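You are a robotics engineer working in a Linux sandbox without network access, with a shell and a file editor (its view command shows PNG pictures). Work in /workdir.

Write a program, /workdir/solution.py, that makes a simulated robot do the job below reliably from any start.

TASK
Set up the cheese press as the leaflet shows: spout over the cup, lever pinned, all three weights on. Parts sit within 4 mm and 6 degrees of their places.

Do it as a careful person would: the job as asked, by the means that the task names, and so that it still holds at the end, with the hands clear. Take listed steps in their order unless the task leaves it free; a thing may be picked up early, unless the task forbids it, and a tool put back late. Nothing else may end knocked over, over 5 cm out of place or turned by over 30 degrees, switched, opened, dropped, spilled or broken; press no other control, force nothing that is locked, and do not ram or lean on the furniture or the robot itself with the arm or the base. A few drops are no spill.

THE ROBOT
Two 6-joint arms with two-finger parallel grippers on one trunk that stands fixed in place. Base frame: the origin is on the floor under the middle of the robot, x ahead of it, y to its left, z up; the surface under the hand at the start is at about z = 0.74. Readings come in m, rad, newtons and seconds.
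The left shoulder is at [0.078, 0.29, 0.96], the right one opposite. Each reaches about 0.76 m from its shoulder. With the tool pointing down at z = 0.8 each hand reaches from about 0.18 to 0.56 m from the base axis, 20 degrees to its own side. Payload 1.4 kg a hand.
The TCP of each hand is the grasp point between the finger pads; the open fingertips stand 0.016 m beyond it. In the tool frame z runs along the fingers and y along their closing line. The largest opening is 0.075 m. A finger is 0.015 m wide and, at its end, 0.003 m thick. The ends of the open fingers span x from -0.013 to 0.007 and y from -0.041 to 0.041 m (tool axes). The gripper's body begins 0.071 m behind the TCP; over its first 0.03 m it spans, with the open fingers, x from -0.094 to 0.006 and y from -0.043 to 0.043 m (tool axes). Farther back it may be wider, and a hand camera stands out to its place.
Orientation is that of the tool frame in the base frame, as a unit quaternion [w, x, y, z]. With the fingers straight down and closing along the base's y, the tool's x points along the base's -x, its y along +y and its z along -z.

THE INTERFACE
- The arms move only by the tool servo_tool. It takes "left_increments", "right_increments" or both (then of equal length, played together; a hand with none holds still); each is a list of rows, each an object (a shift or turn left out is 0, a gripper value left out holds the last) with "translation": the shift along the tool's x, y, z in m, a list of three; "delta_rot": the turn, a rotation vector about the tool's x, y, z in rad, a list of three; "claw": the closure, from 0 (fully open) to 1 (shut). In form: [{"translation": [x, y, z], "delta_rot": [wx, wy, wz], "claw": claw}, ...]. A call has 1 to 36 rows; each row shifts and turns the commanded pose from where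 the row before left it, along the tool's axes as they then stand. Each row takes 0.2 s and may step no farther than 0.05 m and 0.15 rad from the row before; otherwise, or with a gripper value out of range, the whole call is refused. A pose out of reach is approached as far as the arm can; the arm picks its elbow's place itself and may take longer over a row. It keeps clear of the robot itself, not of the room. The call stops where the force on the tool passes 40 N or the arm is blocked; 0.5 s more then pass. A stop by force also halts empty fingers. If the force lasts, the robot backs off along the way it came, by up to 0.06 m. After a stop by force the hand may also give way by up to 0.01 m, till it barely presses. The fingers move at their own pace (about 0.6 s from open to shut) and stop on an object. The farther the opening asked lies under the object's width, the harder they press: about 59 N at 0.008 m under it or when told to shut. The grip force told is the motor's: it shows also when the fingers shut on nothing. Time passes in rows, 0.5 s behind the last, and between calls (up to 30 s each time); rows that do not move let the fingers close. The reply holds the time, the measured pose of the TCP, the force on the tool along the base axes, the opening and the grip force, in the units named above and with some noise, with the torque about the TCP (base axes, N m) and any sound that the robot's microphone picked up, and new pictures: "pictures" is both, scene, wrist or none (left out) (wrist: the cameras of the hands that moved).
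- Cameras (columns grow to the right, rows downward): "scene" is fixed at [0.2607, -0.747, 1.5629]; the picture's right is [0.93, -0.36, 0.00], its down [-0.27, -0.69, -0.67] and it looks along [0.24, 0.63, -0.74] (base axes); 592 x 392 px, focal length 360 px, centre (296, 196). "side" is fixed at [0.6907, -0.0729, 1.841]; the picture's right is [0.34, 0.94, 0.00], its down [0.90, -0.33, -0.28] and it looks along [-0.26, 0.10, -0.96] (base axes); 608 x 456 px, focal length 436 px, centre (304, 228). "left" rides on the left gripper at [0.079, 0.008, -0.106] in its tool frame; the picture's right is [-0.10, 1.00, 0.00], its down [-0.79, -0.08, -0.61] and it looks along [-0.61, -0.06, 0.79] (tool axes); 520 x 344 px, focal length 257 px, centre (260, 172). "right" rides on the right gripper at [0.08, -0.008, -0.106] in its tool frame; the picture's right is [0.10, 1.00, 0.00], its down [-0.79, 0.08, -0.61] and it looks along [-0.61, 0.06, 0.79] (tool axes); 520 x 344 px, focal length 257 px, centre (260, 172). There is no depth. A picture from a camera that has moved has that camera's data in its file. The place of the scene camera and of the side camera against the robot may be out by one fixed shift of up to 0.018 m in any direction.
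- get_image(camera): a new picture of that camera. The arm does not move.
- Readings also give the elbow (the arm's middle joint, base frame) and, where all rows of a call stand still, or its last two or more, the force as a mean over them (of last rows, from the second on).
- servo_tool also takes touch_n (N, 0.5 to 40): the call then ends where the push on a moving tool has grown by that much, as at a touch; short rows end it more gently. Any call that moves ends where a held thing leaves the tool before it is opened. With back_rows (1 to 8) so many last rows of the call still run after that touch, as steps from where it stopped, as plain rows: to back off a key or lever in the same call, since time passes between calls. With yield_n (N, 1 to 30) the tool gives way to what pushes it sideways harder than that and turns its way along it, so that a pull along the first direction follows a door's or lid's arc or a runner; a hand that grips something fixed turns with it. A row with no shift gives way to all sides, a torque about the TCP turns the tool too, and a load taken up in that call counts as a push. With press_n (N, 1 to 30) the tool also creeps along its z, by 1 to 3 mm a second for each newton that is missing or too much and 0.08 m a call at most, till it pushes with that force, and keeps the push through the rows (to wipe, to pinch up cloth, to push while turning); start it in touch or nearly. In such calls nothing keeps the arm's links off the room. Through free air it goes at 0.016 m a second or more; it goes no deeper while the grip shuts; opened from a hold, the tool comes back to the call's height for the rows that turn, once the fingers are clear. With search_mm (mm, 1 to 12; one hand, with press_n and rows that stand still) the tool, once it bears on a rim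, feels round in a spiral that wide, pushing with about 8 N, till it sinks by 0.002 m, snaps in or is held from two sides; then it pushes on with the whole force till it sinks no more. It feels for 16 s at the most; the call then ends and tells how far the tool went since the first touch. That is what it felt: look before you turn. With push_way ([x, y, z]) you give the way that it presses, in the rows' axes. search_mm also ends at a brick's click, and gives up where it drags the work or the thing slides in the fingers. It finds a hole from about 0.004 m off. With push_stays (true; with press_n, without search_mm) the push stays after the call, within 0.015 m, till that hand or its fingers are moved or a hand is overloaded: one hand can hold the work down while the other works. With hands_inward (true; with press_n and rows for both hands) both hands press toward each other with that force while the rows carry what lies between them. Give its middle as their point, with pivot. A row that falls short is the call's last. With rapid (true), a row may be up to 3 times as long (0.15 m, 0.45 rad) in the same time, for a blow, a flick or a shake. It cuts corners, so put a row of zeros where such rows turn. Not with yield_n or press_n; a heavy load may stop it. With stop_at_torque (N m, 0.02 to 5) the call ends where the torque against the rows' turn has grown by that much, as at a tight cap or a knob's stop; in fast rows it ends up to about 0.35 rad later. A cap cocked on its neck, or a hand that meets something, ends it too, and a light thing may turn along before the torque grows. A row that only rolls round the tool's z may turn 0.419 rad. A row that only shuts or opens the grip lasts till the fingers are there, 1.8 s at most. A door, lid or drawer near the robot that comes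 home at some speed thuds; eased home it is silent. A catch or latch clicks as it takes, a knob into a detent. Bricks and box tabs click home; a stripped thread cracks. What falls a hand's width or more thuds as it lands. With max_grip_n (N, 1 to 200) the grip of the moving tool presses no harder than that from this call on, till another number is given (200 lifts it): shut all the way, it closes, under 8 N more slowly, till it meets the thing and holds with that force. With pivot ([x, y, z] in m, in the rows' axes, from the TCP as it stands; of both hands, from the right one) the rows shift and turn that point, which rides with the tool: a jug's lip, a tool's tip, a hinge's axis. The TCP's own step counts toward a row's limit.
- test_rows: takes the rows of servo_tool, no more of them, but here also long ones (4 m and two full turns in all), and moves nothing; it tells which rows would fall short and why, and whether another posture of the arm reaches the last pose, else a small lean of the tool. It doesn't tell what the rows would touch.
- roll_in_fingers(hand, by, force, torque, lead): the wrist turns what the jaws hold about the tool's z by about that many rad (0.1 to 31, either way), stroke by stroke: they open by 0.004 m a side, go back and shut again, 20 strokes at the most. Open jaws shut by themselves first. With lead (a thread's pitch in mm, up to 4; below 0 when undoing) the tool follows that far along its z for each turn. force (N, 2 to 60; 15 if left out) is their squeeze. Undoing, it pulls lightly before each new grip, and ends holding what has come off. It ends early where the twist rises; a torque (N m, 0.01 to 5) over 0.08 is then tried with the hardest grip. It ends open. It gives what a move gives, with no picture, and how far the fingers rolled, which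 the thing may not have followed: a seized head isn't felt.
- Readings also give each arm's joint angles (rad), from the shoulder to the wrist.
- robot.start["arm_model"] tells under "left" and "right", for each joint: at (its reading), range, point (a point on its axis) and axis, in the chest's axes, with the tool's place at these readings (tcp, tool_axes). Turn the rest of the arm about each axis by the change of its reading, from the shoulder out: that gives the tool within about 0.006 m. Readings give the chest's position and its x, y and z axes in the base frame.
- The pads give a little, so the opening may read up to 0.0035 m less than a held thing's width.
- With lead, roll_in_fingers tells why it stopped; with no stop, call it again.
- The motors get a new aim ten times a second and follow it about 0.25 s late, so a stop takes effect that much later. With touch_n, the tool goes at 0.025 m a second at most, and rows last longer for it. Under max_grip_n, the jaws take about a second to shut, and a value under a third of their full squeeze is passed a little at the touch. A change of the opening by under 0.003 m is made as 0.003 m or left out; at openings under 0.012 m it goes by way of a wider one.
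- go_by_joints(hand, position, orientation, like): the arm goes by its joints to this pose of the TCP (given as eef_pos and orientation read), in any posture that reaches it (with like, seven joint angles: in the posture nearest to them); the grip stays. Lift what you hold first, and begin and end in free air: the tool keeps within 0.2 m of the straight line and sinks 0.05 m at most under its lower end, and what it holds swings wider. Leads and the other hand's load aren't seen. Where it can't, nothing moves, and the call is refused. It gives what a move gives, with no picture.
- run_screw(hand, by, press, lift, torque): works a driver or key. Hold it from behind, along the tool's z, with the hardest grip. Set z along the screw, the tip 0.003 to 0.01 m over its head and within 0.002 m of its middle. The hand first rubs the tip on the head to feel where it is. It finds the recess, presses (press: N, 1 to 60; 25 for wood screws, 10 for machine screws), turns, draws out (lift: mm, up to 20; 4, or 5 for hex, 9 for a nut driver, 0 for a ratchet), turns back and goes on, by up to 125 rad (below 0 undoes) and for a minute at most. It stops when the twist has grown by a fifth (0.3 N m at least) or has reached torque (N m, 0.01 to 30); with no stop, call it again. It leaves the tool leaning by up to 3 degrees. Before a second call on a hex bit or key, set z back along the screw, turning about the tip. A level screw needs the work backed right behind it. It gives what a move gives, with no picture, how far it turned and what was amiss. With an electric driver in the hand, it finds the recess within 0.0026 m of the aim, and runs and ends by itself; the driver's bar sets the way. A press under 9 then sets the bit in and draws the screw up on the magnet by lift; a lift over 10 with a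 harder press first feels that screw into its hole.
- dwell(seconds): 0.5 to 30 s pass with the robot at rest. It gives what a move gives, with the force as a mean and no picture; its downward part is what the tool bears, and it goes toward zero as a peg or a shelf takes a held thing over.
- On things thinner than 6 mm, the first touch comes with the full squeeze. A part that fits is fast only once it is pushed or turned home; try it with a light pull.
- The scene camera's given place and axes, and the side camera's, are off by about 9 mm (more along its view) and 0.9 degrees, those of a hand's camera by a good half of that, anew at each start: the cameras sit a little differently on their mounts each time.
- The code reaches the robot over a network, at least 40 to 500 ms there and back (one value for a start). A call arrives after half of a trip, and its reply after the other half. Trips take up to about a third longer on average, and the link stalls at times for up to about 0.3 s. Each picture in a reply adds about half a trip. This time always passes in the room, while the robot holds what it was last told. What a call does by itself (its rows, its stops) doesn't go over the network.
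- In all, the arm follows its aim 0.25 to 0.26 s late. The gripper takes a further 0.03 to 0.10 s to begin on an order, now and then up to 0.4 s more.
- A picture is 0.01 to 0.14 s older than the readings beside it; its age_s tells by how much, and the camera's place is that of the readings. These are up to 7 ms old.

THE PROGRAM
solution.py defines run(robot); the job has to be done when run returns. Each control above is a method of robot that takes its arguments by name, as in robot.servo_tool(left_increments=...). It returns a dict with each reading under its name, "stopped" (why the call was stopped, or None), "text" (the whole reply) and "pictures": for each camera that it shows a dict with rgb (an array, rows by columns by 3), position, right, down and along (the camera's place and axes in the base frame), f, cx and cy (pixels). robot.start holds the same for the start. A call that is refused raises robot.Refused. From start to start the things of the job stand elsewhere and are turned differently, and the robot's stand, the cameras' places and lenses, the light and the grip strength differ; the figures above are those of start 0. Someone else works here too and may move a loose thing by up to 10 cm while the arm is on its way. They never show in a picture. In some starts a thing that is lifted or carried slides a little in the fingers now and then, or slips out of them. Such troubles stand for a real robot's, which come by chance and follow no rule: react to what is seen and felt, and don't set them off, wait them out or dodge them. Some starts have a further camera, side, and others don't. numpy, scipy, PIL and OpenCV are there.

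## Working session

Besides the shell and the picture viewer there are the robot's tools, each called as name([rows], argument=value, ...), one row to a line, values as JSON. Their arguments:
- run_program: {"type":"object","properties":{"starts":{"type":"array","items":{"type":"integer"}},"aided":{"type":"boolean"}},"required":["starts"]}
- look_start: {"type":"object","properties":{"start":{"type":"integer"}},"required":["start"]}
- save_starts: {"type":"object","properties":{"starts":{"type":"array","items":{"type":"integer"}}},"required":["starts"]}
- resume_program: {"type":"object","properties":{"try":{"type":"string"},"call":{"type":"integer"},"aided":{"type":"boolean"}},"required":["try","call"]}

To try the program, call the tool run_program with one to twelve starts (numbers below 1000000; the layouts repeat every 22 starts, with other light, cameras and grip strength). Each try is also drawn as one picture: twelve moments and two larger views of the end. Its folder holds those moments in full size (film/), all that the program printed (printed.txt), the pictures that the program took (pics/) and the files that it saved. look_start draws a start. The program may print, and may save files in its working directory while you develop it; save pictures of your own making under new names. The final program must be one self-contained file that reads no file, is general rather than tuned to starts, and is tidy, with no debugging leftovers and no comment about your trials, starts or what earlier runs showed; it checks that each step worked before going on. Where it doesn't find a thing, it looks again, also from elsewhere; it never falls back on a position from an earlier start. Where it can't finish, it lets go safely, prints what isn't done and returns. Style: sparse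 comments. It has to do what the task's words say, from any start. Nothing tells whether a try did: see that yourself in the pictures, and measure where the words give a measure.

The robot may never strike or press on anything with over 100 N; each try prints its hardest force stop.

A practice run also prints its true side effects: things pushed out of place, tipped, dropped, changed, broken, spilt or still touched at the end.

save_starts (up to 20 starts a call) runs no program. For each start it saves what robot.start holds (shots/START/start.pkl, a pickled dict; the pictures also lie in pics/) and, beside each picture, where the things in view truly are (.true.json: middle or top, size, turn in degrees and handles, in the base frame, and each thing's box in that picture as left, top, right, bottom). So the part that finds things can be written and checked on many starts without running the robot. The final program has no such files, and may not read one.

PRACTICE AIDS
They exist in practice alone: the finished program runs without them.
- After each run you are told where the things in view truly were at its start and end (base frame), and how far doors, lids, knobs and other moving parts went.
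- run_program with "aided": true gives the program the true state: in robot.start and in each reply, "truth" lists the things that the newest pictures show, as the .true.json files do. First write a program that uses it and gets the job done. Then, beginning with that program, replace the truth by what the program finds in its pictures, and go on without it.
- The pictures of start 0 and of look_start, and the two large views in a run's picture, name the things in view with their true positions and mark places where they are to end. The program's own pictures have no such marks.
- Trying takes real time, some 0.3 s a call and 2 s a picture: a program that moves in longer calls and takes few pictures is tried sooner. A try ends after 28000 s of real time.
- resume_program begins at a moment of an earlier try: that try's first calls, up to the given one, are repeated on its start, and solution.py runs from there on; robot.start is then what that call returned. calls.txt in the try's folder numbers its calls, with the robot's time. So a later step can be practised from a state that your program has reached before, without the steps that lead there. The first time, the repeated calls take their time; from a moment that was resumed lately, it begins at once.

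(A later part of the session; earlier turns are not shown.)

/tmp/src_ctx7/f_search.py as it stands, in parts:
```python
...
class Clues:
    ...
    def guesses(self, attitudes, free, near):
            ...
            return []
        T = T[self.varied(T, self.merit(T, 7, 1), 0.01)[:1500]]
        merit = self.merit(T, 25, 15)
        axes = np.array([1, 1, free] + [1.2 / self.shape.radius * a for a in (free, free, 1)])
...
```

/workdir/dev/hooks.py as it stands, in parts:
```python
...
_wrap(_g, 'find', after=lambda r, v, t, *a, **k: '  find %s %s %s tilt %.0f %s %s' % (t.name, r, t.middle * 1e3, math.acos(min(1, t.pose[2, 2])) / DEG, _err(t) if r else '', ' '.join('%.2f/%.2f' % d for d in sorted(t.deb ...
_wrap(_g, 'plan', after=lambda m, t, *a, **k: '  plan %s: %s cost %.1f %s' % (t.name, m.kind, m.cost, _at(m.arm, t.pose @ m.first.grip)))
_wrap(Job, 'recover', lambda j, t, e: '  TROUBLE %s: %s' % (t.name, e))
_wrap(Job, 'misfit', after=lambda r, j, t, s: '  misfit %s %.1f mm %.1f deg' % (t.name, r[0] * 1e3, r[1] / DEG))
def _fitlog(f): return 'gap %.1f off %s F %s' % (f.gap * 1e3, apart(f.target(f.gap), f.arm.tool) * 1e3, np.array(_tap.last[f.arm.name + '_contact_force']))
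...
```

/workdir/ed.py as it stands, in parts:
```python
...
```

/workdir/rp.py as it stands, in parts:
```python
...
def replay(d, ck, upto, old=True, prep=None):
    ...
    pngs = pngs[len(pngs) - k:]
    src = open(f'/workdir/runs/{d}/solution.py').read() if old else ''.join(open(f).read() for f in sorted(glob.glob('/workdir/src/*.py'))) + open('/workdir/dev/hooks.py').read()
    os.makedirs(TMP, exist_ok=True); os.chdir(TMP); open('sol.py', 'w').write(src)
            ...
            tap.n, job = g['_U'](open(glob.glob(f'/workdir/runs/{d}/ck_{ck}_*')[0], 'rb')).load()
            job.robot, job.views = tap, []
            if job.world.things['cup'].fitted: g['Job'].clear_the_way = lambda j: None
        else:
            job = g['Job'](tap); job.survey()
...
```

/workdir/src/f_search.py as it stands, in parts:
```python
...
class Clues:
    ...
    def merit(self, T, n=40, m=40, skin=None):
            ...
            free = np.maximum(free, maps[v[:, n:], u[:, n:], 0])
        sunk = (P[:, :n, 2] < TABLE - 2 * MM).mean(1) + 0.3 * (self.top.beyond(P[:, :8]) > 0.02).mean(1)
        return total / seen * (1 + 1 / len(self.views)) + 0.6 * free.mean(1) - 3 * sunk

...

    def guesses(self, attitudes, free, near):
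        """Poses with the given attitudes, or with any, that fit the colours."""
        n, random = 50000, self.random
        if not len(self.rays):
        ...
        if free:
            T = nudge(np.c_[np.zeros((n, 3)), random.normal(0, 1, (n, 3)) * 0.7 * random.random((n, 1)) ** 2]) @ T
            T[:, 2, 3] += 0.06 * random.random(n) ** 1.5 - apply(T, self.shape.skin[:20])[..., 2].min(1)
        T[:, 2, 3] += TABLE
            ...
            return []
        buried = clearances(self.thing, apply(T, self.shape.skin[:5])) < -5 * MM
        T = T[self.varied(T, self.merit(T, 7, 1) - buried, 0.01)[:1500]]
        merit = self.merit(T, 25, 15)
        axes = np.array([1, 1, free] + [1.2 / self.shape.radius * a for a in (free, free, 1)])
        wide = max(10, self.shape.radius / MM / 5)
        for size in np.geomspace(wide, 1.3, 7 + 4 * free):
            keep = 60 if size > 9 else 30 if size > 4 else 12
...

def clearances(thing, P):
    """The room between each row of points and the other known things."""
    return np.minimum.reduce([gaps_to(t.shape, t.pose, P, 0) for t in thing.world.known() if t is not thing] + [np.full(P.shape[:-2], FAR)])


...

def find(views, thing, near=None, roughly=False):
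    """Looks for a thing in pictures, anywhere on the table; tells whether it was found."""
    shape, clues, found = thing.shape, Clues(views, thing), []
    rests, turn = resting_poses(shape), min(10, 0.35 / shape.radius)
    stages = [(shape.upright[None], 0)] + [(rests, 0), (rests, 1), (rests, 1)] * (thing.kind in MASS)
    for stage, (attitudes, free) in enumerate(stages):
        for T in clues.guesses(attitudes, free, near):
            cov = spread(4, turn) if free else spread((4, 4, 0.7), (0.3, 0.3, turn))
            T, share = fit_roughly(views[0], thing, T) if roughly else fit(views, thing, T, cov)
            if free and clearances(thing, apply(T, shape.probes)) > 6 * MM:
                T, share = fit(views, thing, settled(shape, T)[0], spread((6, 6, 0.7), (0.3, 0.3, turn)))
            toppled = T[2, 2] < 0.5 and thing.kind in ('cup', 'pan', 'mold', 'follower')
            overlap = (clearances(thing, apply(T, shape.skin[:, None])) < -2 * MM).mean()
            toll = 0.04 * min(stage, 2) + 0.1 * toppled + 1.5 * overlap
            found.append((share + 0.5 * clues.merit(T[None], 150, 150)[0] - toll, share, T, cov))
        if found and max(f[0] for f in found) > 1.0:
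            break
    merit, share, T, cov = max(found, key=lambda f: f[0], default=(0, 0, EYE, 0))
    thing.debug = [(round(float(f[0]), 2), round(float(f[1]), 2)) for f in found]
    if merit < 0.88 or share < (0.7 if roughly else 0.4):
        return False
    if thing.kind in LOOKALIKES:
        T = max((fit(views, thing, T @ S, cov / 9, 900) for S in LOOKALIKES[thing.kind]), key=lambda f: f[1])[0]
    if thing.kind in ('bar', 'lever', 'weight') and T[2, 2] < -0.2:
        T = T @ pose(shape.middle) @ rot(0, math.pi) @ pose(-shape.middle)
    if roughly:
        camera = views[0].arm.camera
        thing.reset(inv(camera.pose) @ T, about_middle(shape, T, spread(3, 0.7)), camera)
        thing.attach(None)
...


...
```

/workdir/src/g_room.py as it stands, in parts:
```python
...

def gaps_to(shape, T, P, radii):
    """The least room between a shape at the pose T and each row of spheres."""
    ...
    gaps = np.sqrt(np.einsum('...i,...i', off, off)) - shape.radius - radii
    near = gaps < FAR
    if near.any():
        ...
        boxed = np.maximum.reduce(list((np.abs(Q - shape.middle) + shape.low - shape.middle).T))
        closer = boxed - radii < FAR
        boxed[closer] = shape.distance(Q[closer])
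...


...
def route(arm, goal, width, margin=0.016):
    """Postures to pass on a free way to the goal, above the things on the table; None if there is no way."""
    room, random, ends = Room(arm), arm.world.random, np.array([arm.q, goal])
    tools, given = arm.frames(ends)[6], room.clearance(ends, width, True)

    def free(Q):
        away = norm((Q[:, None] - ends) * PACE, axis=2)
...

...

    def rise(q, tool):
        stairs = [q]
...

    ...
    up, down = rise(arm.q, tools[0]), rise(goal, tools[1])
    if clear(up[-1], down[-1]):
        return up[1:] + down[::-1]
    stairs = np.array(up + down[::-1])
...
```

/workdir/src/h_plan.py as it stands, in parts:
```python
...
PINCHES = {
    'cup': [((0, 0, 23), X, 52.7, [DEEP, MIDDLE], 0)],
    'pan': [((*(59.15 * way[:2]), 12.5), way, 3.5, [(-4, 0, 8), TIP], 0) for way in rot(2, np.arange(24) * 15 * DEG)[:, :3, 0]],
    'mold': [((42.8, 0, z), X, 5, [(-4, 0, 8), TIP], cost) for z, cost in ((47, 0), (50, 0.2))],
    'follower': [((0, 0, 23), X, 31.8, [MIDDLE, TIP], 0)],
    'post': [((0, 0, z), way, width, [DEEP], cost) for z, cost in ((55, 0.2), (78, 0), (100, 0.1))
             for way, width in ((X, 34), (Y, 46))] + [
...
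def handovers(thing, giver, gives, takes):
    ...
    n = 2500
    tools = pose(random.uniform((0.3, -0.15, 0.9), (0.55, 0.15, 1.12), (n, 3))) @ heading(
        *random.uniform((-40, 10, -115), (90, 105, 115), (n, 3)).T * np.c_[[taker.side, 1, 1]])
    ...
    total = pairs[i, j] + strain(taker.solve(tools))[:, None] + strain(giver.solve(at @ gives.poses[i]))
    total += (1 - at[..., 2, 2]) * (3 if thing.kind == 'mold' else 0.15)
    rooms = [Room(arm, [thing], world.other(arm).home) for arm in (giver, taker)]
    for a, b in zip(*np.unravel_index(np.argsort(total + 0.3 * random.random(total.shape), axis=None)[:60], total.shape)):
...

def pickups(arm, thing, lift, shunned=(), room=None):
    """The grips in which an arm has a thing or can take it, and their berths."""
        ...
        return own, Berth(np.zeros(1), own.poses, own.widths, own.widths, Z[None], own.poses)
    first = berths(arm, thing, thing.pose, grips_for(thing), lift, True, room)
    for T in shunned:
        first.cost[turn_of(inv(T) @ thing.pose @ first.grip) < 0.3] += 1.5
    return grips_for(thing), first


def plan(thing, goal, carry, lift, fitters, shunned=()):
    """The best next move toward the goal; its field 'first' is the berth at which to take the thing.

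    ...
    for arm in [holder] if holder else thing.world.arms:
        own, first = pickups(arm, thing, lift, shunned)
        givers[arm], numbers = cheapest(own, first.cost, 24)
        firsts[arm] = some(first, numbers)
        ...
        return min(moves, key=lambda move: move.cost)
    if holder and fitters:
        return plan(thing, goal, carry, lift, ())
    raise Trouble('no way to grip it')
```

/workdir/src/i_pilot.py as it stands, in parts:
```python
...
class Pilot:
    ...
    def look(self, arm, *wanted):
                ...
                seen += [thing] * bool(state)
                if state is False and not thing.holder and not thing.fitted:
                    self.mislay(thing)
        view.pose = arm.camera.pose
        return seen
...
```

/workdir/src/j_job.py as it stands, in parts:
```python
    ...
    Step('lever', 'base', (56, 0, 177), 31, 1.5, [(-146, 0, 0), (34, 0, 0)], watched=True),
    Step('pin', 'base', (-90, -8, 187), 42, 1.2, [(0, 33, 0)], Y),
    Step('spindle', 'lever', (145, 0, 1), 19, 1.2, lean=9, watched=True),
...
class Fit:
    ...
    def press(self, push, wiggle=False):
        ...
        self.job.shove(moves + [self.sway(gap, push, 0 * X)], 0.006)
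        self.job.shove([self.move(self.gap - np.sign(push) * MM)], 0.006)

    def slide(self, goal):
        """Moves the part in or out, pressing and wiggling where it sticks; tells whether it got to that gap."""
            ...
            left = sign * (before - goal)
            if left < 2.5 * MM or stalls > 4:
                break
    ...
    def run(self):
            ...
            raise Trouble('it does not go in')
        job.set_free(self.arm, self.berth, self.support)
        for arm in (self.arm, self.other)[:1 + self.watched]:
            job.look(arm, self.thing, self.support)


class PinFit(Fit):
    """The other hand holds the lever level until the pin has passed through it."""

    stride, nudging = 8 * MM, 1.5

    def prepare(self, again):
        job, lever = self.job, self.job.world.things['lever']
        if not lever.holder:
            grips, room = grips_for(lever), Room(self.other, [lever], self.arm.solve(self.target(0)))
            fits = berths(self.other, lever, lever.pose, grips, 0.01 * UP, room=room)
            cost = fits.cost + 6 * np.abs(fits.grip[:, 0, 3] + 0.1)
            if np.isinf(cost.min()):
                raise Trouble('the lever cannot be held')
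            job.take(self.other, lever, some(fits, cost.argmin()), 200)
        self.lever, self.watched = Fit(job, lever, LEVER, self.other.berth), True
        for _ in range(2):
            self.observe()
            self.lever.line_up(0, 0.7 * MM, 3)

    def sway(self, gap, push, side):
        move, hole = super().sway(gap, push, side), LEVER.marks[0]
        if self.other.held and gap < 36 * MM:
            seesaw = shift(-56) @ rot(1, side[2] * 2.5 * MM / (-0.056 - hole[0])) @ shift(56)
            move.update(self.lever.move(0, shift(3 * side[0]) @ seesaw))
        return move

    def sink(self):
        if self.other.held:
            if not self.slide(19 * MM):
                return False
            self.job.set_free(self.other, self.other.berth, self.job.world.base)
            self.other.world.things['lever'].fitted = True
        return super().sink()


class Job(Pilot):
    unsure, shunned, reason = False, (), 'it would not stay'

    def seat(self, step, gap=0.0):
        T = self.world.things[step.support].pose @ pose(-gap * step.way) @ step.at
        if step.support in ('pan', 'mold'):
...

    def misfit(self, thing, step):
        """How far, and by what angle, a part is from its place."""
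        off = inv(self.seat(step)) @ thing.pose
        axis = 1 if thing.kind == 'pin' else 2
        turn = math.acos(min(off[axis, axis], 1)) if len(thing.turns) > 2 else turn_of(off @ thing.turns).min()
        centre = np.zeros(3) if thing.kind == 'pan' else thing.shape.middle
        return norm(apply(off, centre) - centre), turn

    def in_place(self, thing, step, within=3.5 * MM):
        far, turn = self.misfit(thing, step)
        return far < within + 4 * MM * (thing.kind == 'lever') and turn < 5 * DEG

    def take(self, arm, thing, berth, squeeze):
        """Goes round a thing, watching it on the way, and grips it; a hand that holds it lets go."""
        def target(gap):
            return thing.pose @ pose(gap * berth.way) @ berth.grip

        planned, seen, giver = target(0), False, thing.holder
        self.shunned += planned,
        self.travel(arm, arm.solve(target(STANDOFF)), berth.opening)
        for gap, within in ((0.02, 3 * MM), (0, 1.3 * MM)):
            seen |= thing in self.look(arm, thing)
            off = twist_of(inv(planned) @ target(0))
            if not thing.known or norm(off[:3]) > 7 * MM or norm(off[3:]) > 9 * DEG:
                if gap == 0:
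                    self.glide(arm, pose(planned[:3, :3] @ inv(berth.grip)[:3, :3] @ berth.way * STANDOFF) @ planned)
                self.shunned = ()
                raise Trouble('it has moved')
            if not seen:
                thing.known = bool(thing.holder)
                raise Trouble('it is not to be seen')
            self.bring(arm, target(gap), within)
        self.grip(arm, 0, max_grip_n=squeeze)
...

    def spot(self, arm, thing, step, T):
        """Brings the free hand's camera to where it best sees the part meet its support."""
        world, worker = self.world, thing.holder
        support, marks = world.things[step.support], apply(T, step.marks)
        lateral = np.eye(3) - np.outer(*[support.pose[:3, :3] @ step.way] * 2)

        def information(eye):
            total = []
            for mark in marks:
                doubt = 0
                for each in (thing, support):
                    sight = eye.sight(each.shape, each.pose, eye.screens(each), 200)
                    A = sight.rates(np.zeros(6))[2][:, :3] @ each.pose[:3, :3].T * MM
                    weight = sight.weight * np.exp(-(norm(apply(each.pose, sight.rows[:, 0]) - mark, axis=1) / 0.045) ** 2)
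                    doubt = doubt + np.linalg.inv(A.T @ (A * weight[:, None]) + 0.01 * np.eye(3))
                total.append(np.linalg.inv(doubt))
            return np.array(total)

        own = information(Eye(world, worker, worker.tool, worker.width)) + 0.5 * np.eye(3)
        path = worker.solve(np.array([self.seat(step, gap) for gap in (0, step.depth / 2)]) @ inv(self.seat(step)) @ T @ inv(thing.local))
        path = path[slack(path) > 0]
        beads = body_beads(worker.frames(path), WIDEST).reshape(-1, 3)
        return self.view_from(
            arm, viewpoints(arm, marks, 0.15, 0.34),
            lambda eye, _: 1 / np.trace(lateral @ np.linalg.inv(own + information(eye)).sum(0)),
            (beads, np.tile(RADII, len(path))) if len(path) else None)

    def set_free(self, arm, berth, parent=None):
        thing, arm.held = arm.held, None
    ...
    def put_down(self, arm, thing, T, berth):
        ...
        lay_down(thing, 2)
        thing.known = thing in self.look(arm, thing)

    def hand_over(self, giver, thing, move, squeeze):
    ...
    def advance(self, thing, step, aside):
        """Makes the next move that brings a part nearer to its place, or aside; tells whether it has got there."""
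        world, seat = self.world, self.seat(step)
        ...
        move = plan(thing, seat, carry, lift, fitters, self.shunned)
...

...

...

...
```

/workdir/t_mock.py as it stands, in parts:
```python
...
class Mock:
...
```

```bash
cd /workdir && export OMP_NUM_THREADS=1 OPENBLAS_NUM_THREADS=1 && python - <<'E'
from ed import *
sub('f_search.py','''        buried = clearances(self.thing, apply(T, self.shape.skin[:5])) < -5 * MM
        T = T[self.varied(T, self.merit(T, 7, 1) - buried, 0.01)[:1500]]
''','''        T = T[self.varied(T, self.merit(T, 7, 1), 0.01)[:1500]]
''','''        sunk = (P[:, :n, 2] < TABLE - 2 * MM).mean(1) + 0.3 * (self.top.beyond(P[:, :8]) > 0.02).mean(1)
''','''        sunk = (np.minimum(P[:, :n, 2] - TABLE, clearances(self.thing, P[:, :n, None], 0)) < -2 * MM).mean(1)
        sunk += 0.3 * (self.top.beyond(P[:, :8]) > 0.02).mean(1)
''','''def clearances(thing, P):
    """The room between each row of points and the other known things."""
    return np.minimum.reduce([gaps_to(t.shape, t.pose, P, 0) for t in thing.world.known() if t is not thing] + [np.full(P.shape[:-2], FAR)])
''','''def clearances(thing, P, far=0.035):
    """The room between each row of points and the other known things."""
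    gaps = [gaps_to(t.shape, t.pose, P, 0, far) for t in thing.world.known() if t is not thing]
    return np.minimum.reduce(gaps + [np.full(P.shape[:-2], far)])
''')
cut('f_search.py','''    shape, clues, found = thing.shape''','''    if thing.kind in ('bar', 'lever', 'weight')''','''    shape, clues, found = thing.shape, Clues(views, thing), []
    rests, turn = resting_poses(shape), min(10, 0.35 / shape.radius)

    def judge(T, cov, most=200):
        T, share = fit_roughly(views[0], thing, T) if roughly else fit(views, thing, T, cov, most)
        if free and clearances(thing, apply(T, shape.probes)) > 6 * MM:
            T, share = fit(views, thing, settled(shape, T)[0], spread((6, 6, 0.7), (0.3, 0.3, turn)), most)
        toppled = T[2, 2] < 0.5 and thing.kind in ('cup', 'pan', 'mold', 'follower')
        return Find(share + 0.5 * clues.merit(T[None], 150, 150)[0] - 0.04 * min(stage, 2) - 0.1 * toppled, share, T)

    def best(finds):
        return max(finds, key=lambda f: f.merit, default=Find(0, 0, EYE))

    stages = [(shape.upright[None], 0)] + [(rests, 0), (rests, 1), (rests, 1)] * (thing.kind in MASS)
    for stage, (attitudes, free) in enumerate(stages):
        cov = spread(4, turn) if free else spread((4, 4, 0.7), (0.3, 0.3, turn))
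        found.append(best(judge(T, cov) for T in clues.guesses(attitudes, free, near)))
        if thing.kind in LOOKALIKES and found[-1].merit > 0.55:
            found[-1] = best(judge(found[-1].pose @ S, cov / (2 if free else 6), 700) for S in LOOKALIKES[thing.kind])
        if found[-1].merit > 1.0:
            break
    merit, share, T = best(found)
    thing.debug = [(round(float(f[0]), 2), round(float(f[1]), 2)) for f in found]
    if merit < 0.88 or share < (0.7 if roughly else 0.4):
        return False
''')
sub('f_search.py','''def find(views''','''Find = namedtuple('Find', 'merit share pose')


def find(views''')
sub('g_room.py','def gaps_to(shape, T, P, radii):','def gaps_to(shape, T, P, radii, far=FAR):','near = gaps < FAR','near = gaps < far','closer = boxed - radii < FAR','closer = boxed - radii < far')
E
(RP=/tmp/rp1 python t_survey.py 016_start{116,111,114,118,119} > /tmp/o1 2>&1 &  RP=/tmp/rp2 python t_survey.py 016_start{126,128,125,130} > /tmp/o2 2>&1; wait); cat /tmp/o1 /tmp/o2
```

```text
016_start116 21s post err 6 tilt 0/0 (1.05, 0.59) | spindle err 6 tilt 0/0 (1.35, 0.8)
016_start111 17s 
016_start114 20s 
016_start118 19s 
016_start119 21s cup err 9 tilt 0/0 (1.18, 0.52) | follower err 7 tilt 0/0 (1.21, 0.76) | post err 8 tilt 0/0 (1.3, 0.72) | bar err 8 tilt 0/0 (1.41, 0.79) | plunger err 7 tilt 0/0 (1.25, 0.7) | lever err 7 tilt 0/0 (1.41, 0.88) | weight 1 err 9 tilt 0/0 (1.27, 0.93) | weight 2 err 7 tilt 0/0 (1.25, 0.8) | weight 3 err 8 tilt 0/0 (1.18, 0.77)
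016_start126 28s post NOT FOUND [(0.57, 0.42), (0.53, 0.43)] | spindle err 2 tilt 49/46 (1.02, 0.49)
016_start128 24s plunger err 6 tilt 0/0 (1.09, 0.64) | weight 3 err 1 tilt 0/0 (0.94, 0.71)
016_start125 19s follower err 6 tilt 0/0 (1.43, 0.82) | post err 9 tilt 0/0 (1.34, 0.8) | plunger err 7 tilt 0/0 (1.03, 0.59) | lever err 6 tilt 0/0 (1.44, 0.92) | spindle err 7 tilt 0/0 (1.29, 0.65) | weight 1 err 6 tilt 0/0 (1.39, 0.95)
016_start130 19s bar err 6 tilt 0/0 (1.39, 0.8) | spindle err 8 tilt 0/0 (1.29, 0.74) | weight 2 err 7 tilt 0/0 (1.22, 0.9)
```

```bash
cd /workdir && export OMP_NUM_THREADS=1 OPENBLAS_NUM_THREADS=1 && python - <<'E'
s=open('t_x.py').read()
s=s[:s.index('for k in range(3):')]+'''
print('ray hits',(np.abs(np.cross(apply(T2,t.shape.middle)-c.rays[:,0],unit(c.rays[:,1]))).max(1)<.09).mean())
for k in range(4):
  for T in c.guesses(resting_poses(t.shape),1,None):
    T3,s=fit(V,t,T,spread(4,3.7)); print(apply(T,t.shape.middle).round(3),T[:3,2].round(2),T[2,:2].round(2),c.merit(T[None],150,150),'->',apply(T3,t.shape.middle).round(3),round(s,2),c.merit(T3[None],150,150))
print(T2[:3,2],T2[2,:2])
'''
open('t_x.py','w').write(s)
E
python t_x.py 016_start126; cp v/126.png v/lv.png
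```

```text
true 0.8392748332991955 [0.388] [ 0.542 -0.434  0.777] 5208
ray hits 0.10599078341013825
[0.79  0.426 0.892] [ 0.76 -0.3  -0.58] [ 0.01 -0.81] [0.52] -> [0.791 0.429 0.893] 0.21 [0.487]
[ 0.785 -0.106  0.827] [-0.79  0.5   0.36] [ 0.91 -0.23] [0.493] -> [ 0.797 -0.114  0.836] 0.55 [-0.02]
[ 0.53  -0.417  0.818] [-0.68  0.18  0.71] [ 0.08 -0.7 ] [0.289] -> [ 0.541 -0.412  0.825] 0.21 [0.11]
[ 0.794 -0.107  0.822] [-0.77  0.53  0.36] [ 0.84 -0.4 ] [0.516] -> [ 0.798 -0.11   0.834] 0.52 [0.048]
[0.792 0.435 0.889] [ 0.67 -0.26 -0.69] [0.67 0.27] [0.485] -> [0.79  0.433 0.885] 0.21 [0.495]
[ 0.797 -0.046  0.811] [-0.81 -0.38  0.44] [ 0.05 -0.9 ] [0.413] -> [ 0.8   -0.048  0.813] 0.45 [0.289]
[0.798 0.436 0.876] [-0.81  0.11  0.58] [-0.81  0.02] [0.627] -> [0.799 0.432 0.874] 0.26 [0.61]
[0.798 0.443 0.881] [ 0.74 -0.05 -0.68] [ 0.25 -0.69] [0.498] -> [0.798 0.44  0.877] 0.18 [0.441]
[ 0.566 -0.418  0.832] [ 0.7  -0.23 -0.68] [ 0.36 -0.64] [0.305] -> [ 0.562 -0.422  0.829] 0.25 [0.214]
[0.793 0.428 0.89 ] [ 0.68 -0.27 -0.68] [-0.22 -0.7 ] [0.467] -> [0.79  0.425 0.885] 0.18 [0.382]
[0.756 0.445 0.916] [ 0.72 -0.24 -0.65] [-0.6   0.47] [0.47] -> [0.753 0.45  0.918] 0.18 [0.38]
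[ 0.798 -0.044  0.81 ] [-0.74 -0.46  0.5 ] [-0.87 -0.  ] [0.443] -> [ 0.799 -0.044  0.812] 0.49 [0.358]
[-0.983 -0.182 -0.018] [-1.     0.019]
```

View /workdir/v/lv.png

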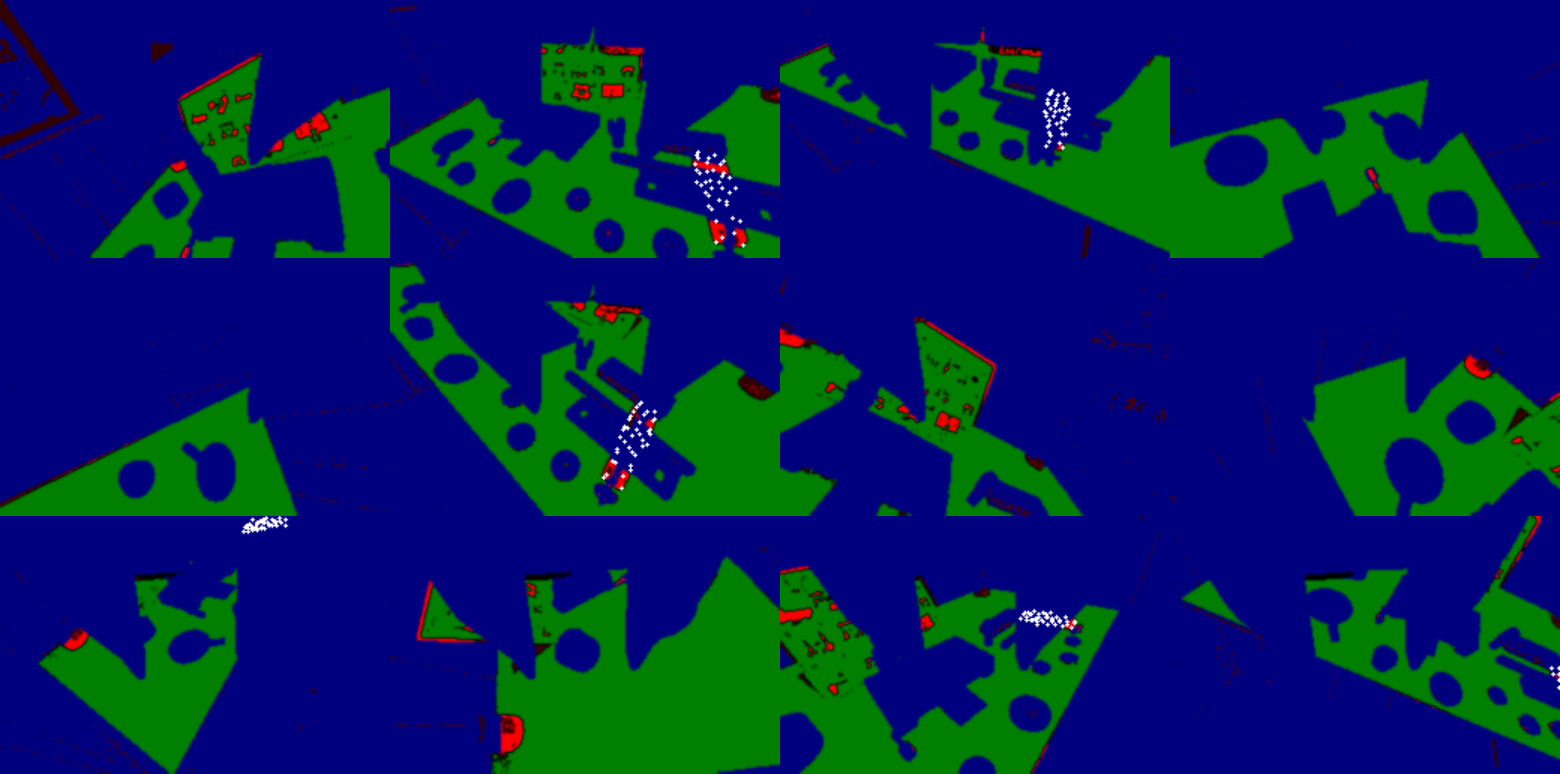

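```bash
cd /workdir && export OMP_NUM_THREADS=1 OPENBLAS_NUM_THREADS=1 && python - <<'E'
from ed import *
sub('f_search.py','''    def guesses(self, attitudes, free, near):
        """Poses with the given attitudes, or with any, that fit the colours."""
''','''    def guesses(self, attitudes, height, free, near):
        """Poses that fit the colours; free, from 0 to 1, is how far they may stray from the attitudes and the height."""
''','random.normal(0, 1, (n, 3)) * 0.7 * random','random.normal(0, 0.7 * free, (n, 3)) * random',
'T[:, 2, 3] += 0.06 * random.random(n) ** 1.5 - apply','T[:, 2, 3] += height + 0.06 * free * random.random(n) ** 1.5 - apply',
'7 + 4 * free)','11 if free else 7)',
'''    stages = [(shape.upright[None], 0)] + [(rests, 0), (rests, 1), (rests, 1)] * (thing.kind in MASS)
    for stage, (attitudes, free) in enumerate(stages):
''','''    fallen = [(rests, 0, 0), (rests, 0.017, 0.12), (rests, 0, 1), (rests, 0, 1)]
    for stage, (attitudes, height, free) in enumerate([(shape.upright[None], 0, 0)] + fallen * (thing.kind in MASS)):
''','clues.guesses(attitudes, free, near)','clues.guesses(attitudes, height, free, near)')
E
sed -i 's/resting_poses(t.shape),1,None/resting_poses(t.shape),.017,.12,None/' t_x.py; python t_x.py 016_start126
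```

```text
true 0.8392748332991955 [0.388] [ 0.542 -0.434  0.777] 5208
ray hits 0.10599078341013825
[ 0.543 -0.434  0.774] [-0.99 -0.17 -0.01] [ 1.   -0.01] [0.389] -> [ 0.541 -0.433  0.778] 0.83 [0.399]
[ 0.551 -0.431  0.781] [-0.98 -0.17 -0.04] [-1.   -0.02] [0.337] -> [ 0.541 -0.433  0.777] 0.84 [0.393]
[ 0.522 -0.434  0.772] [-0.98 -0.2  -0.01] [-1. -0.] [0.257] -> [ 0.542 -0.434  0.777] 0.83 [0.393]
[ 0.521 -0.44   0.788] [0.99 0.07 0.08] [0.01 1.  ] [0.296] -> [ 0.516 -0.44   0.785] 0.27 [0.243]
[ 0.541 -0.426  0.785] [0.96 0.28 0.04] [-0.02  1.  ] [0.326] -> [ 0.539 -0.429  0.777] 0.36 [0.256]
[ 0.543 -0.426  0.788] [ 0.96  0.27 -0.03] [0.03 1.  ] [0.294] -> [ 0.538 -0.429  0.782] 0.33 [0.307]
[ 0.547 -0.433  0.78 ] [-0.99 -0.1  -0.03] [ 0.01 -1.  ] [0.323] -> [ 0.541 -0.433  0.778] 0.55 [0.24]
[ 0.531 -0.437  0.782] [ 0.98  0.21 -0.05] [-0.02  1.  ] [0.262] -> [ 0.539 -0.426  0.785] 0.29 [0.205]
[ 0.543 -0.423  0.78 ] [0.97 0.24 0.02] [-0.01  1.  ] [0.285] -> [ 0.542 -0.426  0.779] 0.37 [0.272]
[ 0.527 -0.428  0.788] [0.94 0.32 0.15] [-0.05  0.99] [0.279] -> [ 0.52  -0.432  0.779] 0.31 [0.311]
[ 0.527 -0.432  0.784] [ 0.96  0.27 -0.02] [-0.  1.] [0.246] -> [ 0.523 -0.432  0.78 ] 0.31 [0.264]
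[ 0.54  -0.425  0.787] [0.97 0.25 0.02] [-0.03  1.  ] [0.273] -> [ 0.538 -0.429  0.791] 0.27 [0.2]
[-0.983 -0.182 -0.018] [-1.     0.019]
```

```bash
cd /workdir && export OMP_NUM_THREADS=1 OPENBLAS_NUM_THREADS=1 && python - <<'E'
from ed import *
sub('f_search.py','found[-1].merit > 0.55','found[-1].merit > 0.3','cov / (2 if free else 6)','cov * (1.5 if free else 0.15)')
s=open('t_x.py').read()
s=s[:s.index('c=Clues')]+'''
for k in range(6):
    t.known=False; print(_f(V,t),t.middle,t.debug,flush=True)
'''
open('t_x.py','w').write(s)
E
(RP=/tmp/rp1 python t_x.py 016_start126 > /tmp/o1 2>&1 &  RP=/tmp/rp2 python t_x.py 016_start128 > /tmp/o2 2>&1; wait); cat /tmp/o1 /tmp/o2
```

```text
True [ 0.541 -0.434  0.777] [(0.26, 0.21), (0.46, 0.5), (0.95, 0.84), (0.67, 0.54), (0.56, 0.49)]
True [ 0.541 -0.434  0.777] [(0.28, 0.23), (0.46, 0.47), (0.95, 0.84), (0.47, 0.44), (0.67, 0.53)]
True [ 0.541 -0.434  0.777] [(0.22, 0.18), (0.49, 0.49), (0.95, 0.83), (0.37, 0.32), (0.47, 0.52)]
True [ 0.541 -0.434  0.777] [(0.12, 0.22), (0.49, 0.48), (0.95, 0.83), (0.53, 0.46), (0.56, 0.49)]
True [ 0.541 -0.434  0.777] [(0.26, 0.21), (0.42, 0.45), (0.95, 0.83), (0.58, 0.46), (0.52, 0.46)]
True [ 0.541 -0.434  0.777] [(0.24, 0.19), (0.45, 0.49), (0.95, 0.83), (0.43, 0.41), (0.37, 0.31)]
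True [ 0.445 -0.098  0.776] [(0.26, 0.22), (0.74, 0.54), (1.13, 0.82)]
True [ 0.445 -0.098  0.776] [(0.24, 0.25), (0.62, 0.41), (1.13, 0.82)]
True [ 0.446 -0.098  0.776] [(0.1, 0.12), (0.61, 0.42), (1.13, 0.82)]
True [ 0.445 -0.098  0.776] [(0.17, 0.19), (0.64, 0.42), (1.13, 0.82)]
True [ 0.446 -0.098  0.776] [(0.19, 0.26), (0.49, 0.33), (1.13, 0.82)]
True [ 0.446 -0.098  0.776] [(0.39, 0.3), (0.48, 0.29), (1.13, 0.82)]
```

```bash
cd /workdir && export OMP_NUM_THREADS=1 OPENBLAS_NUM_THREADS=1 && python - <<'E'
from ed import *
# ---- pilot
sub('i_pilot.py','''                if state is False and not thing.holder and not thing.fitted:
                    self.mislay(thing)
''','''                gone = state is False and (thing in wanted or len(view.shows(thing.middle[None], [])))
                if gone and not thing.holder and not thing.fitted:
                    self.mislay(thing)
''')
# ---- route
cut('g_room.py','''    def free(Q):''','''    def rise(''','''    def free(Q, most=margin):
        away = norm((Q[:, None] - ends) * PACE, axis=2)
        return room.clearance(Q, width, True) > np.minimum((given - 1.5 * MM + 0.06 * away).min(1), most)

    def clear(a, b, most=margin):
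        return free(np.linspace(a, b, 3 + int(norm((b - a) * PACE) / 0.03)), most).all()

''')
sub('g_room.py','''    if clear(up[-1], down[-1]):
''','''    if arm.held and len(arm.world.known()) == len(NAMES):
        for level in np.arange(TABLE + 0.035, CRUISE, 0.04):
            a, b = (stairs[:1 + (lowest(arm, np.array(stairs)) < level).sum()] for stairs in (up, down))
            if clear(a[-1], b[-1], 0.028):
                return a[1:] + b[::-1]
    if clear(up[-1], down[-1]):
''','''    """Postures to pass on a free way to the goal, above the things on the table; None if there is no way."""
''','''    """Postures to pass on a free way to the goal; None if there is none. A load is kept low where all is known."""
''')
# ---- plan
sub('h_plan.py','''    total += (1 - at[..., 2, 2]) * (3 if thing.kind == 'mold' else 0.15)
''','''    total += (1 - at[..., 2, 2]) * (1 if thing.kind == 'mold' else 0.15)
    total += (4 * (tools[:, 2, 3] - 0.95) + (world.top.beyond(tools[:, :3, 3]) > -0.08))[:, None]
''','(0.3, -0.15, 0.9), (0.55, 0.15, 1.12)','(0.3, -0.15, 0.86), (0.55, 0.15, 1.1)',
'''for way in rot(2, np.arange(24) * 15 * DEG)[:, :3, 0]],
''','''for way in rot(2, np.arange(24) * 15 * DEG)[:, :3, 0]]
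    + [((0, -80, 6.5), X, 20, [TIP], 3)],
''','''for z, cost in ((47, 0), (50, 0.2))],
''','''for z, cost in ((47, 0), (50, 0.2))]
    + [((40, 0, 29.4), Z, 58.8, [DEEP], 3)],
''','''    'follower': [((0, 0, 23), X, 31.8, [MIDDLE, TIP], 0)],
''','''    'follower': [((0, 0, 23), X, 31.8, [MIDDLE, TIP], 0), ((30, 0, 5.9), Z, 11.8, [MIDDLE], 3)],
''','''    'cup': [((0, 0, 23), X, 52.7, [DEEP, MIDDLE], 0)],
''','''    'cup': [((0, 0, 23), X, 52.7, [DEEP, MIDDLE], 0), ((0, 0, 10), X, 51.2, [MIDDLE], 2)],
''')
# ---- job
cut('j_job.py','class PinFit(Fit):','class Job(Pilot):','''class PinFit(Fit):
    """Once the pin is in the front prong, the other hand holds the lever level until the pin has passed through it."""

    stride, nudging = 8 * MM, 1.5

    def observe(self):
        self.job.cradle()
        return super().observe()

    def take_lever(self):
        job, lever = self.job, self.job.world.things['lever']
        room = Room(self.other, [lever], self.arm.solve(self.target(0)))
        fits = berths(self.other, lever, lever.pose, grips_for(lever), 0.01 * UP, room=room)
        cost = fits.cost + 6 * np.abs(fits.grip[:, 0, 3] + 0.1) + job.dislike(lever.pose @ fits.grip)
        if np.isinf(cost.min()):
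            raise Trouble('the lever cannot be held')
        job.take(self.other, lever, some(fits, cost.argmin()), 200)
        self.lever = Fit(job, lever, LEVER, self.other.berth)

    def lever_offset(self, right, up):
        """Moves the lever's hole by some millimetres; the lever rocks on the plunger."""
        return shift(right - 56) @ rot(1, up / 90) @ shift(56)

    def sway(self, gap, push, side):
        move = super().sway(gap, push, side)
        if self.other.held:
            move.update(self.lever.move(0, self.tap @ self.lever_offset(2 * side[0], 2 * side[2]), 0, -1.2 * side))
        return move

    def thread(self):
        """Tries the lever at its reckoned place and round it, until the pin passes."""
        self.observe()
        self.take_lever()
        for n, tap in enumerate(((0, 0), (0, 0), (0, -2), (0, 2), (2, 0), (-2, 0))):
            self.tap = self.lever_offset(*tap)
            for _ in range(1 if n else 2):
                self.observe()
                self.lever.line_up(0, 0.6 * MM, 4, self.tap)
            if self.slide(19 * MM, 3) or self.gap < 24 * MM:
                break
            self.slide(34 * MM, 3)
        self.job.set_free(self.other, self.other.berth, self.job.world.base)
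        self.lever.thing.fitted = True
        self.prepare(True)
        self.observe()
        return self.gap < 28 * MM

    def sink(self):
        return (self.gap < 28 * MM or self.slide(33.5 * MM) and self.thread()) and super().sink()


''')
sub('j_job.py','[(0, 33, 0)], Y),','[(0, 33, 0), (0, 13, 0)], Y, watched=True),',
'''    def slide(self, goal):''','''    def slide(self, goal, patience=4):''','stalls > 4:','stalls > patience:',
'''        job.set_free(self.arm, self.berth, self.support)
        for arm in (self.arm, self.other)[:1 + self.watched]:
            job.look(arm, self.thing, self.support)
''','''        job.set_free(self.arm, self.berth, self.support)
        seen = [self.thing in job.look(arm, self.thing, self.support) for arm in (self.arm, self.other)[:1 + self.watched]]
        if not (any(seen) and job.in_place(self.thing, self.step)):
            self.thing.unsettle(1.5, 2)
            self.thing.known = bool(job.look_over([self.thing], self.support, 2))
''',
'''        self.job.shove([self.move(self.gap - np.sign(push) * MM)], 0.006)
''','''        self.job.shove([self.sway(self.gap - np.sign(push) * MM, 0, 0 * X)], 0.006)
''')
cut('j_job.py','''    def misfit(self''','''    def take(self''','''    def misfit(self, thing, step):
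        """How far a part is from its place, by what angle it leans and by what angle it is turned."""
        off = inv(self.seat(step)) @ thing.pose
        axis = 1 if thing.kind == 'pin' else 2
        centre = np.zeros(3) if thing.kind == 'pan' else thing.shape.middle
        return (norm(apply(off, centre) - centre), math.acos(min(off[axis, axis], 1)),
                turn_of(off @ thing.turns).min() if len(thing.turns) < 3 else 0.0)

    def in_place(self, thing, step, within=3.5 * MM):
        far, lean, turn = self.misfit(thing, step)
        return (thing.known and far < within + 4 * MM * (thing.kind == 'lever') and turn < 5 * DEG
                and lean < (3 if step.depth < 8 * MM else 5.5) * DEG)

    def cradle(self):
        """Takes in that the forks keep the lever in line."""
        self.world.assume(self.world.things['lever'], self.world.base, self.seat(LEVER), spread((50, 0.6, 50), (2, 20, 0.3)))

    def settle(self, thing, step):
        """Takes in that a part is in its place."""
        thing.fitted, seat = True, self.seat(step)
        thing.attach(self.world.things[step.support])
        if thing.kind == 'lever':
            self.cradle()
        elif thing.kind not in ('pin', 'spindle'):
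            level = seat @ thing.turns[turn_of(inv(thing.pose) @ seat @ thing.turns).argmin()]
            self.world.assume(thing, thing.parent, level, spread((step.play / MM,) * 2 + (1,), (0.5, 0.5, 90)))

    def dislike(self, tools):
        """A cost for the poses near those at which a grip has just failed."""
        return sum(1.5 * ((turn_of(inv(T) @ tools) < 0.3) & (norm(T[:3, 3] - tools[:, :3, 3], axis=1) < 0.03)) for T in self.shunned)

''')
sub('j_job.py','thing.known = bool(thing.holder)','thing.known = bool(thing.holder) or thing.fitted',
'''        thing.known = thing in self.look(arm, thing)
''','''        if thing not in self.look(arm, thing):
            thing.known = False
            self.seek(thing, thing.middle)
''',
'''        move = plan(thing, seat, carry, lift, fitters, self.shunned)
        arm = move.arm
''','''        move = plan(thing, seat, carry, lift, fitters, self.dislike)
        if not move:
            thing.known = bool(thing.holder)
            raise Trouble('no way to grip it')
        arm = move.arm
''',
'''            thing.fitted = self.in_place(thing, step)
            if not thing.fitted:
                raise Trouble('it is not in its place')
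            level = self.seat(step) @ thing.turns[turn_of(inv(thing.pose) @ self.seat(step) @ thing.turns).argmin()]
            if thing.kind not in ('pin', 'lever', 'spindle'):
                world.assume(thing, thing.parent, level, spread((step.play / MM,) * 2 + (1,), (0.5, 0.5, 90)))
        return thing.fitted
''','''            if not self.in_place(thing, step):
                raise Trouble('it is not in its place')
        return False
''','''                if self.advance(thing, step, aside):
''','''                if not aside and not thing.holder and self.in_place(thing, step):
                    self.settle(thing, step)
                    return True
                if self.advance(thing, step, aside):
''','''or aside; tells whether it has got there."""''','''or aside; tells whether it has been laid aside."""''')
cut('j_job.py','''    def spot(self''','''    def set_free''','''    def spot(self, arm, thing, step, T):
        """Brings the free hand's camera to where it best sees the part meet its support."""
        world, worker = self.world, thing.holder
        support, marks = world.things[step.support], apply(T, step.marks)
        lateral, centre = np.eye(3) - 0.7 * np.outer(*[support.pose[:3, :3] @ step.way] * 2), marks.mean(0)
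        shifts = np.concatenate([lateral @ np.c_[np.eye(3), -skew(mark - centre)] for mark in marks])

        def information(eye):
            doubt = 0
            for each, turn in ((thing, 15), (support, 0.3)):
                sight = eye.sight(each.shape, each.pose, eye.screens(each), 200)
                A = sight.rates(np.zeros(6))[2] @ adjoint(inv(each.pose) @ pose(centre))
                weight = 0.05 * sight.weight * np.exp(-(cdist(apply(each.pose, sight.rows[:, 0]), marks).min(1) / 0.055) ** 2)
                doubt = doubt + np.linalg.inv(A.T @ (A * weight[:, None]) + np.linalg.inv(spread(10, turn)))
            return np.linalg.inv(doubt)

        own = information(Eye(world, worker, worker.tool, worker.width)) + np.linalg.inv(spread(2, 2))
        path = worker.solve(np.array([self.seat(step, gap) for gap in (0, step.depth / 2)]) @ inv(self.seat(step)) @ T @ inv(thing.local))
        path = path[slack(path) > 0]
        beads = body_beads(worker.frames(path), WIDEST).reshape(-1, 3)
        return self.view_from(
            arm, viewpoints(arm, marks, 0.15, 0.34),
            lambda eye, _: 1 / np.trace(shifts @ np.linalg.solve(own + information(eye), shifts.T)),
            (beads, np.tile(RADII, len(path))) if len(path) else None)

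''')
cut('j_job.py','''    def inspect(self''','''    def assemble(self''','''    def look_over(self, things, beside, least=1):
        """Looks at some things from fresh places, until each was seen so many times; gives those that were seen."""
        counts = dict.fromkeys(things, 0)

        def rate(eye, _):
            return sum(min(eye.sight(t.shape, t.pose, eye.screens(t), 40).weight.sum(), 300) ** 0.5 for t in wanted)

        for arm in self.world.arms * 2:
            wanted = [thing for thing in things if counts[thing] < least and thing.known]
            if wanted:
                self.park(self.world.other(arm))
                if self.view_from(arm, viewpoints(arm, [t.middle for t in wanted], 0.2, 0.34), rate, most=30):
                    for thing in set(self.look(arm, beside, *wanted)) & set(wanted):
                        counts[thing] += 1
        return [thing for thing in things if counts[thing] and thing.known]

    def inspect(self):
        """Looks the press over; a part that is not in its place counts as loose again."""
        things = [self.world.things[step.name] for step in STEPS]
        for thing in things:
            thing.unsettle(0.3, 0.2)
        seen = self.look_over(things, self.world.base)
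        for step, thing in zip(STEPS, things):
            thing.known = thing in seen
            thing.fitted = self.in_place(thing, step, 5 * MM)

''')
sub('h_plan.py','def pickups(arm, thing, lift, shunned=(), room=None):','def pickups(arm, thing, lift, room=None):',
'''    first = berths(arm, thing, thing.pose, grips_for(thing), lift, True, room)
    for T in shunned:
        first.cost[turn_of(inv(T) @ thing.pose @ first.grip) < 0.3] += 1.5
    return grips_for(thing), first
''','''    return grips_for(thing), berths(arm, thing, thing.pose, grips_for(thing), lift, True, room)
''','fitters, shunned=()):','fitters, dislike=lambda tools: 0):',
'''        own, first = pickups(arm, thing, lift, shunned)
''','''        own, first = pickups(arm, thing, lift)
        first.cost[:] += dislike(thing.pose @ first.grip)
''','''    if holder and fitters:
        return plan(thing, goal, carry, lift, ())
    raise Trouble('no way to grip it')
''','''    return plan(thing, goal, carry, lift, ()) if holder and fitters else None
''','''"""The best next move toward the goal; its field''','''"""The best next move toward the goal, or None; its field''')
sub('/workdir/dev/hooks.py',"(t.name, m.kind, m.cost, _at(m.arm, t.pose @ m.first.grip)))","(t.name, m.kind, m.cost, _at(m.arm, t.pose @ m.first.grip)) if m else '  plan None')",
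"'  misfit %s %.1f mm %.1f deg' % (t.name, r[0] * 1e3, r[1] / DEG))","'  misfit %s %.1f mm %.1f %.1f deg' % (t.name, r[0] * 1e3, r[1] / DEG, r[2] / DEG) if r[0] < .03 else None)\n_wrap(Job, 'look_over', lambda j, t, *a: '  LOOK_OVER ' + t[0].name)\n_wrap(PinFit, 'thread', lambda f: '  THREAD', lambda r, f: '  threaded %s %s' % (r, _fitlog(f)))",
"            job.robot, job.views = tap, []\n","            job.robot, job.views = tap, []\n            for a in job.world.arms: a.__dict__.setdefault('drag', np.zeros(6))\n")
sub('/workdir/rp.py',"            job.robot, job.views = tap, []\n","            job.robot, job.views = tap, []\n            for a in job.world.arms: a.__dict__.setdefault('drag', np.zeros(6))\n")
sub('/workdir/t_mock.py',"s.q[a]=q-a.load(chain(a.side,q))/STIFFNESS","q=q-a.load(chain(a.side,q))/STIFFNESS; s.q[a]=q-np.clip(q-s.q[a],-FRICTION,FRICTION)")
E
(python t_mock.py 0 1 2 3 4 5 6 7 8 9 10 > /tmp/o1 2>&1 & python t_mock.py 11 12 13 14 15 16 17 18 19 20 21 > /tmp/o2 2>&1; wait); cat /tmp/o1 /tmp/o2 | cut -c1-400
```

```text
L0 950s cpu 29 left [] | TROUBLE mold: it is not in its place @advance
L1 1139s cpu 32 left [] | TROUBLE mold: it is not in its place @advance | TROUBLE follower: it is not in its place @advance | TROUBLE plunger: it is not in its place @advance | TROUBLE spindle: it is not in its place @advance
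L2 1755s cpu 35 left [] | TROUBLE cup: it is not in its place @advance | TROUBLE follower: it is not in its place @advance | TROUBLE post: it is not in its place @advance | TROUBLE plunger: it is not in its place @advance
L3 845s cpu 17 left ['follower'] | TROUBLE pan: it is not in its place @advance | TROUBLE follower: it is not in its place @advance | STOP follower: it is not in its place
L4 1350s cpu 37 left [] | TROUBLE pan: it is not in its place @advance | TROUBLE mold: it is not in its place @advance | TROUBLE follower: it is not in its place @advance | TROUBLE bar: it is not in its place @advance | TROUBLE plunger: it is not in its place @advance | TROUBLE spindle: it is not in its place @advance
L5 828s cpu 23 left [] | TROUBLE mold: it is not in its place @advance | TROUBLE plunger: it is not in its place @advance
L6 1211s cpu 36 left [] | ASIDE weight 3 | TROUBLE cup: it is not in its place @advance | TROUBLE mold: it is not in its place @advance | TROUBLE weight 2: it is not in its place @advance | TROUBLE weight 3: it is not in its place @advance
L7 1725s cpu 47 left [] | TROUBLE pan: it is not in its place @advance | TROUBLE mold: it is not in its place @advance | TROUBLE bar: it is not in its place @advance | TROUBLE plunger: it is not in its place @advance | TROUBLE spindle: it is not in its place @advance | TROUBLE weight 1: it is not in its place @advance | TROUBLE weight 3: it is not in its place @advance
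L8 1257s cpu 31 left ['weight 2'] | TROUBLE pan: it is not in its place @advance | TROUBLE follower: it is not in its place @advance | TROUBLE bar: it is not in its place @advance | TROUBLE plunger: it is not in its place @advance | TROUBLE weight 2: no way to grip it @advance | Traceback (most recent call last):
  File "/workdir/t_mock.py", line 48, in <module>
    try: j.assemble(); j.finish()
         ~~~~~~~~~~^^
  File "/workdir/src/j_job.py", line 504, in assemble
    if not self.mount(step):
           ~~~~~~~~~~^^^^^^
  File "/workdir/t_mock.py", line 35, in mount
    return super().mount(step,aside)
           ~~~~~~~~~~~~~^^^^^^^^^^^^
  File "/workdir/src/j_job.py", line 411, in mount
    self.seek(needed, needed.middle if needed.middle[2] > 0.7 else None)
    ~~~~~~~~~^^^^^^^^^^^^^^^^^^^^^^^^^^^^^^^^^^^^^^^^^^^^^^^^^^^^^^^^^^^
  File "/workdir/src/i_pilot.py", line 255, in seek
    if self.scan(arm, cells, wanted):
       ~~~~~~~~~^^^^^^^^^^^^^^^^^^^^
  File "/workdir/src/i_pilot.py", line 213, in scan
    index, sharpness = shown(self.views[-1])
                             ~~~~~~~~~~^^^^
IndexError: list index out of range

L9 1263s cpu 51 left [] | TROUBLE pan: it is not in its place @advance | TROUBLE post: it is not in its place @advance | TROUBLE spindle: it is not in its place @advance
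L10 1105s cpu 37 left [] | TROUBLE cup: it is not in its place @advance | TROUBLE plunger: it is not in its place @advance | TROUBLE weight 2: it is not in its place @advance | TROUBLE weight 3: it is not in its place @advance
L11 1251s cpu 35 left [] | TROUBLE follower: it is not in its place @advance | TROUBLE post: it is not in its place @advance | TROUBLE plunger: it is not in its place @advance | TROUBLE weight 2: it is not in its place @advance | TROUBLE weight 3: it is not in its place @advance
L12 1075s cpu 27 left [] | TROUBLE cup: it is not in its place @advance | TROUBLE follower: it is not in its place @advance | TROUBLE plunger: it is not in its place @advance
L13 538s cpu 9 left ['cup'] | TROUBLE cup: it is not in its place @advance | STOP cup: it is not in its place
L14 1495s cpu 54 left [] | TROUBLE pan: it is not in its place @advance | TROUBLE follower: it is not in its place @advance | TROUBLE bar: it is not in its place @advance | TROUBLE plunger: it is not in its place @advance | TROUBLE spindle: it is not in its place @advance | TROUBLE weight 1: it is not in its place @advance
L15 1356s cpu 35 left [] | ASIDE spindle | TROUBLE plunger: it is not in its place @advance | TROUBLE spindle: it is not in its place @advance | TROUBLE weight 2: it is not in its place @advance | TROUBLE weight 3: it is not in its place @advance
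L16 66s cpu 3 left ['cup'] | TROUBLE cup: it is not in its place @advance | TROUBLE cup: no way to grip it @advance | Traceback (most recent call last):
  File "/workdir/t_mock.py", line 48, in <module>
    try: j.assemble(); j.finish()
         ~~~~~~~~~~^^
  File "/workdir/src/j_job.py", line 504, in assemble
    if not self.mount(step):
           ~~~~~~~~~~^^^^^^
  File "/workdir/t_mock.py", line 35, in mount
    return super().mount(step,aside)
           ~~~~~~~~~~~~~^^^^^^^^^^^^
  File "/workdir/src/j_job.py", line 411, in mount
    self.seek(needed, needed.middle if needed.middle[2] > 0.7 else None)
    ~~~~~~~~~^^^^^^^^^^^^^^^^^^^^^^^^^^^^^^^^^^^^^^^^^^^^^^^^^^^^^^^^^^^
  File "/workdir/src/i_pilot.py", line 255, in seek
    if self.scan(arm, cells, wanted):
       ~~~~~~~~~^^^^^^^^^^^^^^^^^^^^
  File "/workdir/src/i_pilot.py", line 213, in scan
    index, sharpness = shown(self.views[-1])
                             ~~~~~~~~~~^^^^
IndexError: list index out of range

L17 1151s cpu 31 left [] | TROUBLE mold: it is not in its place @advance | TROUBLE plunger: it is not in its place @advance | TROUBLE plunger: it is stuck @withdraw<run<advance
L18 2178s cpu 62 left [] | TROUBLE cup: it is not in its place @advance | TROUBLE follower: it is not in its place @advance | TROUBLE bar: it is not in its place @advance | TROUBLE plunger: it is not in its place @advance | TROUBLE spindle: it is not in its place @advance | TROUBLE weight 3: it is not in its place @advance
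L19 1533s cpu 41 left [] | TROUBLE pan: it is not in its place @advance | TROUBLE mold: it is not in its place @advance | TROUBLE follower: it is not in its place @advance | TROUBLE post: it is not in its place @advance | TROUBLE plunger: it is not in its place @advance
L20 1807s cpu 57 left [] | TROUBLE cup: it is not in its place @advance | TROUBLE mold: it is not in its place @advance | TROUBLE follower: it is not in its place @advance | TROUBLE post: it is not in its place @advance | TROUBLE post: it is stuck @withdraw<run<advance | TROUBLE plunger: it is not in its place @advance | TROUBLE weight 2: it is not in its place @advance
L21 1170s cpu 42 left [] | TROUBLE cup: it is not in its place @advance | TROUBLE mold: it is not in its place @advance | TROUBLE plunger: it is not in its place @advance | TROUBLE spindle: it is not in its place @advance
```

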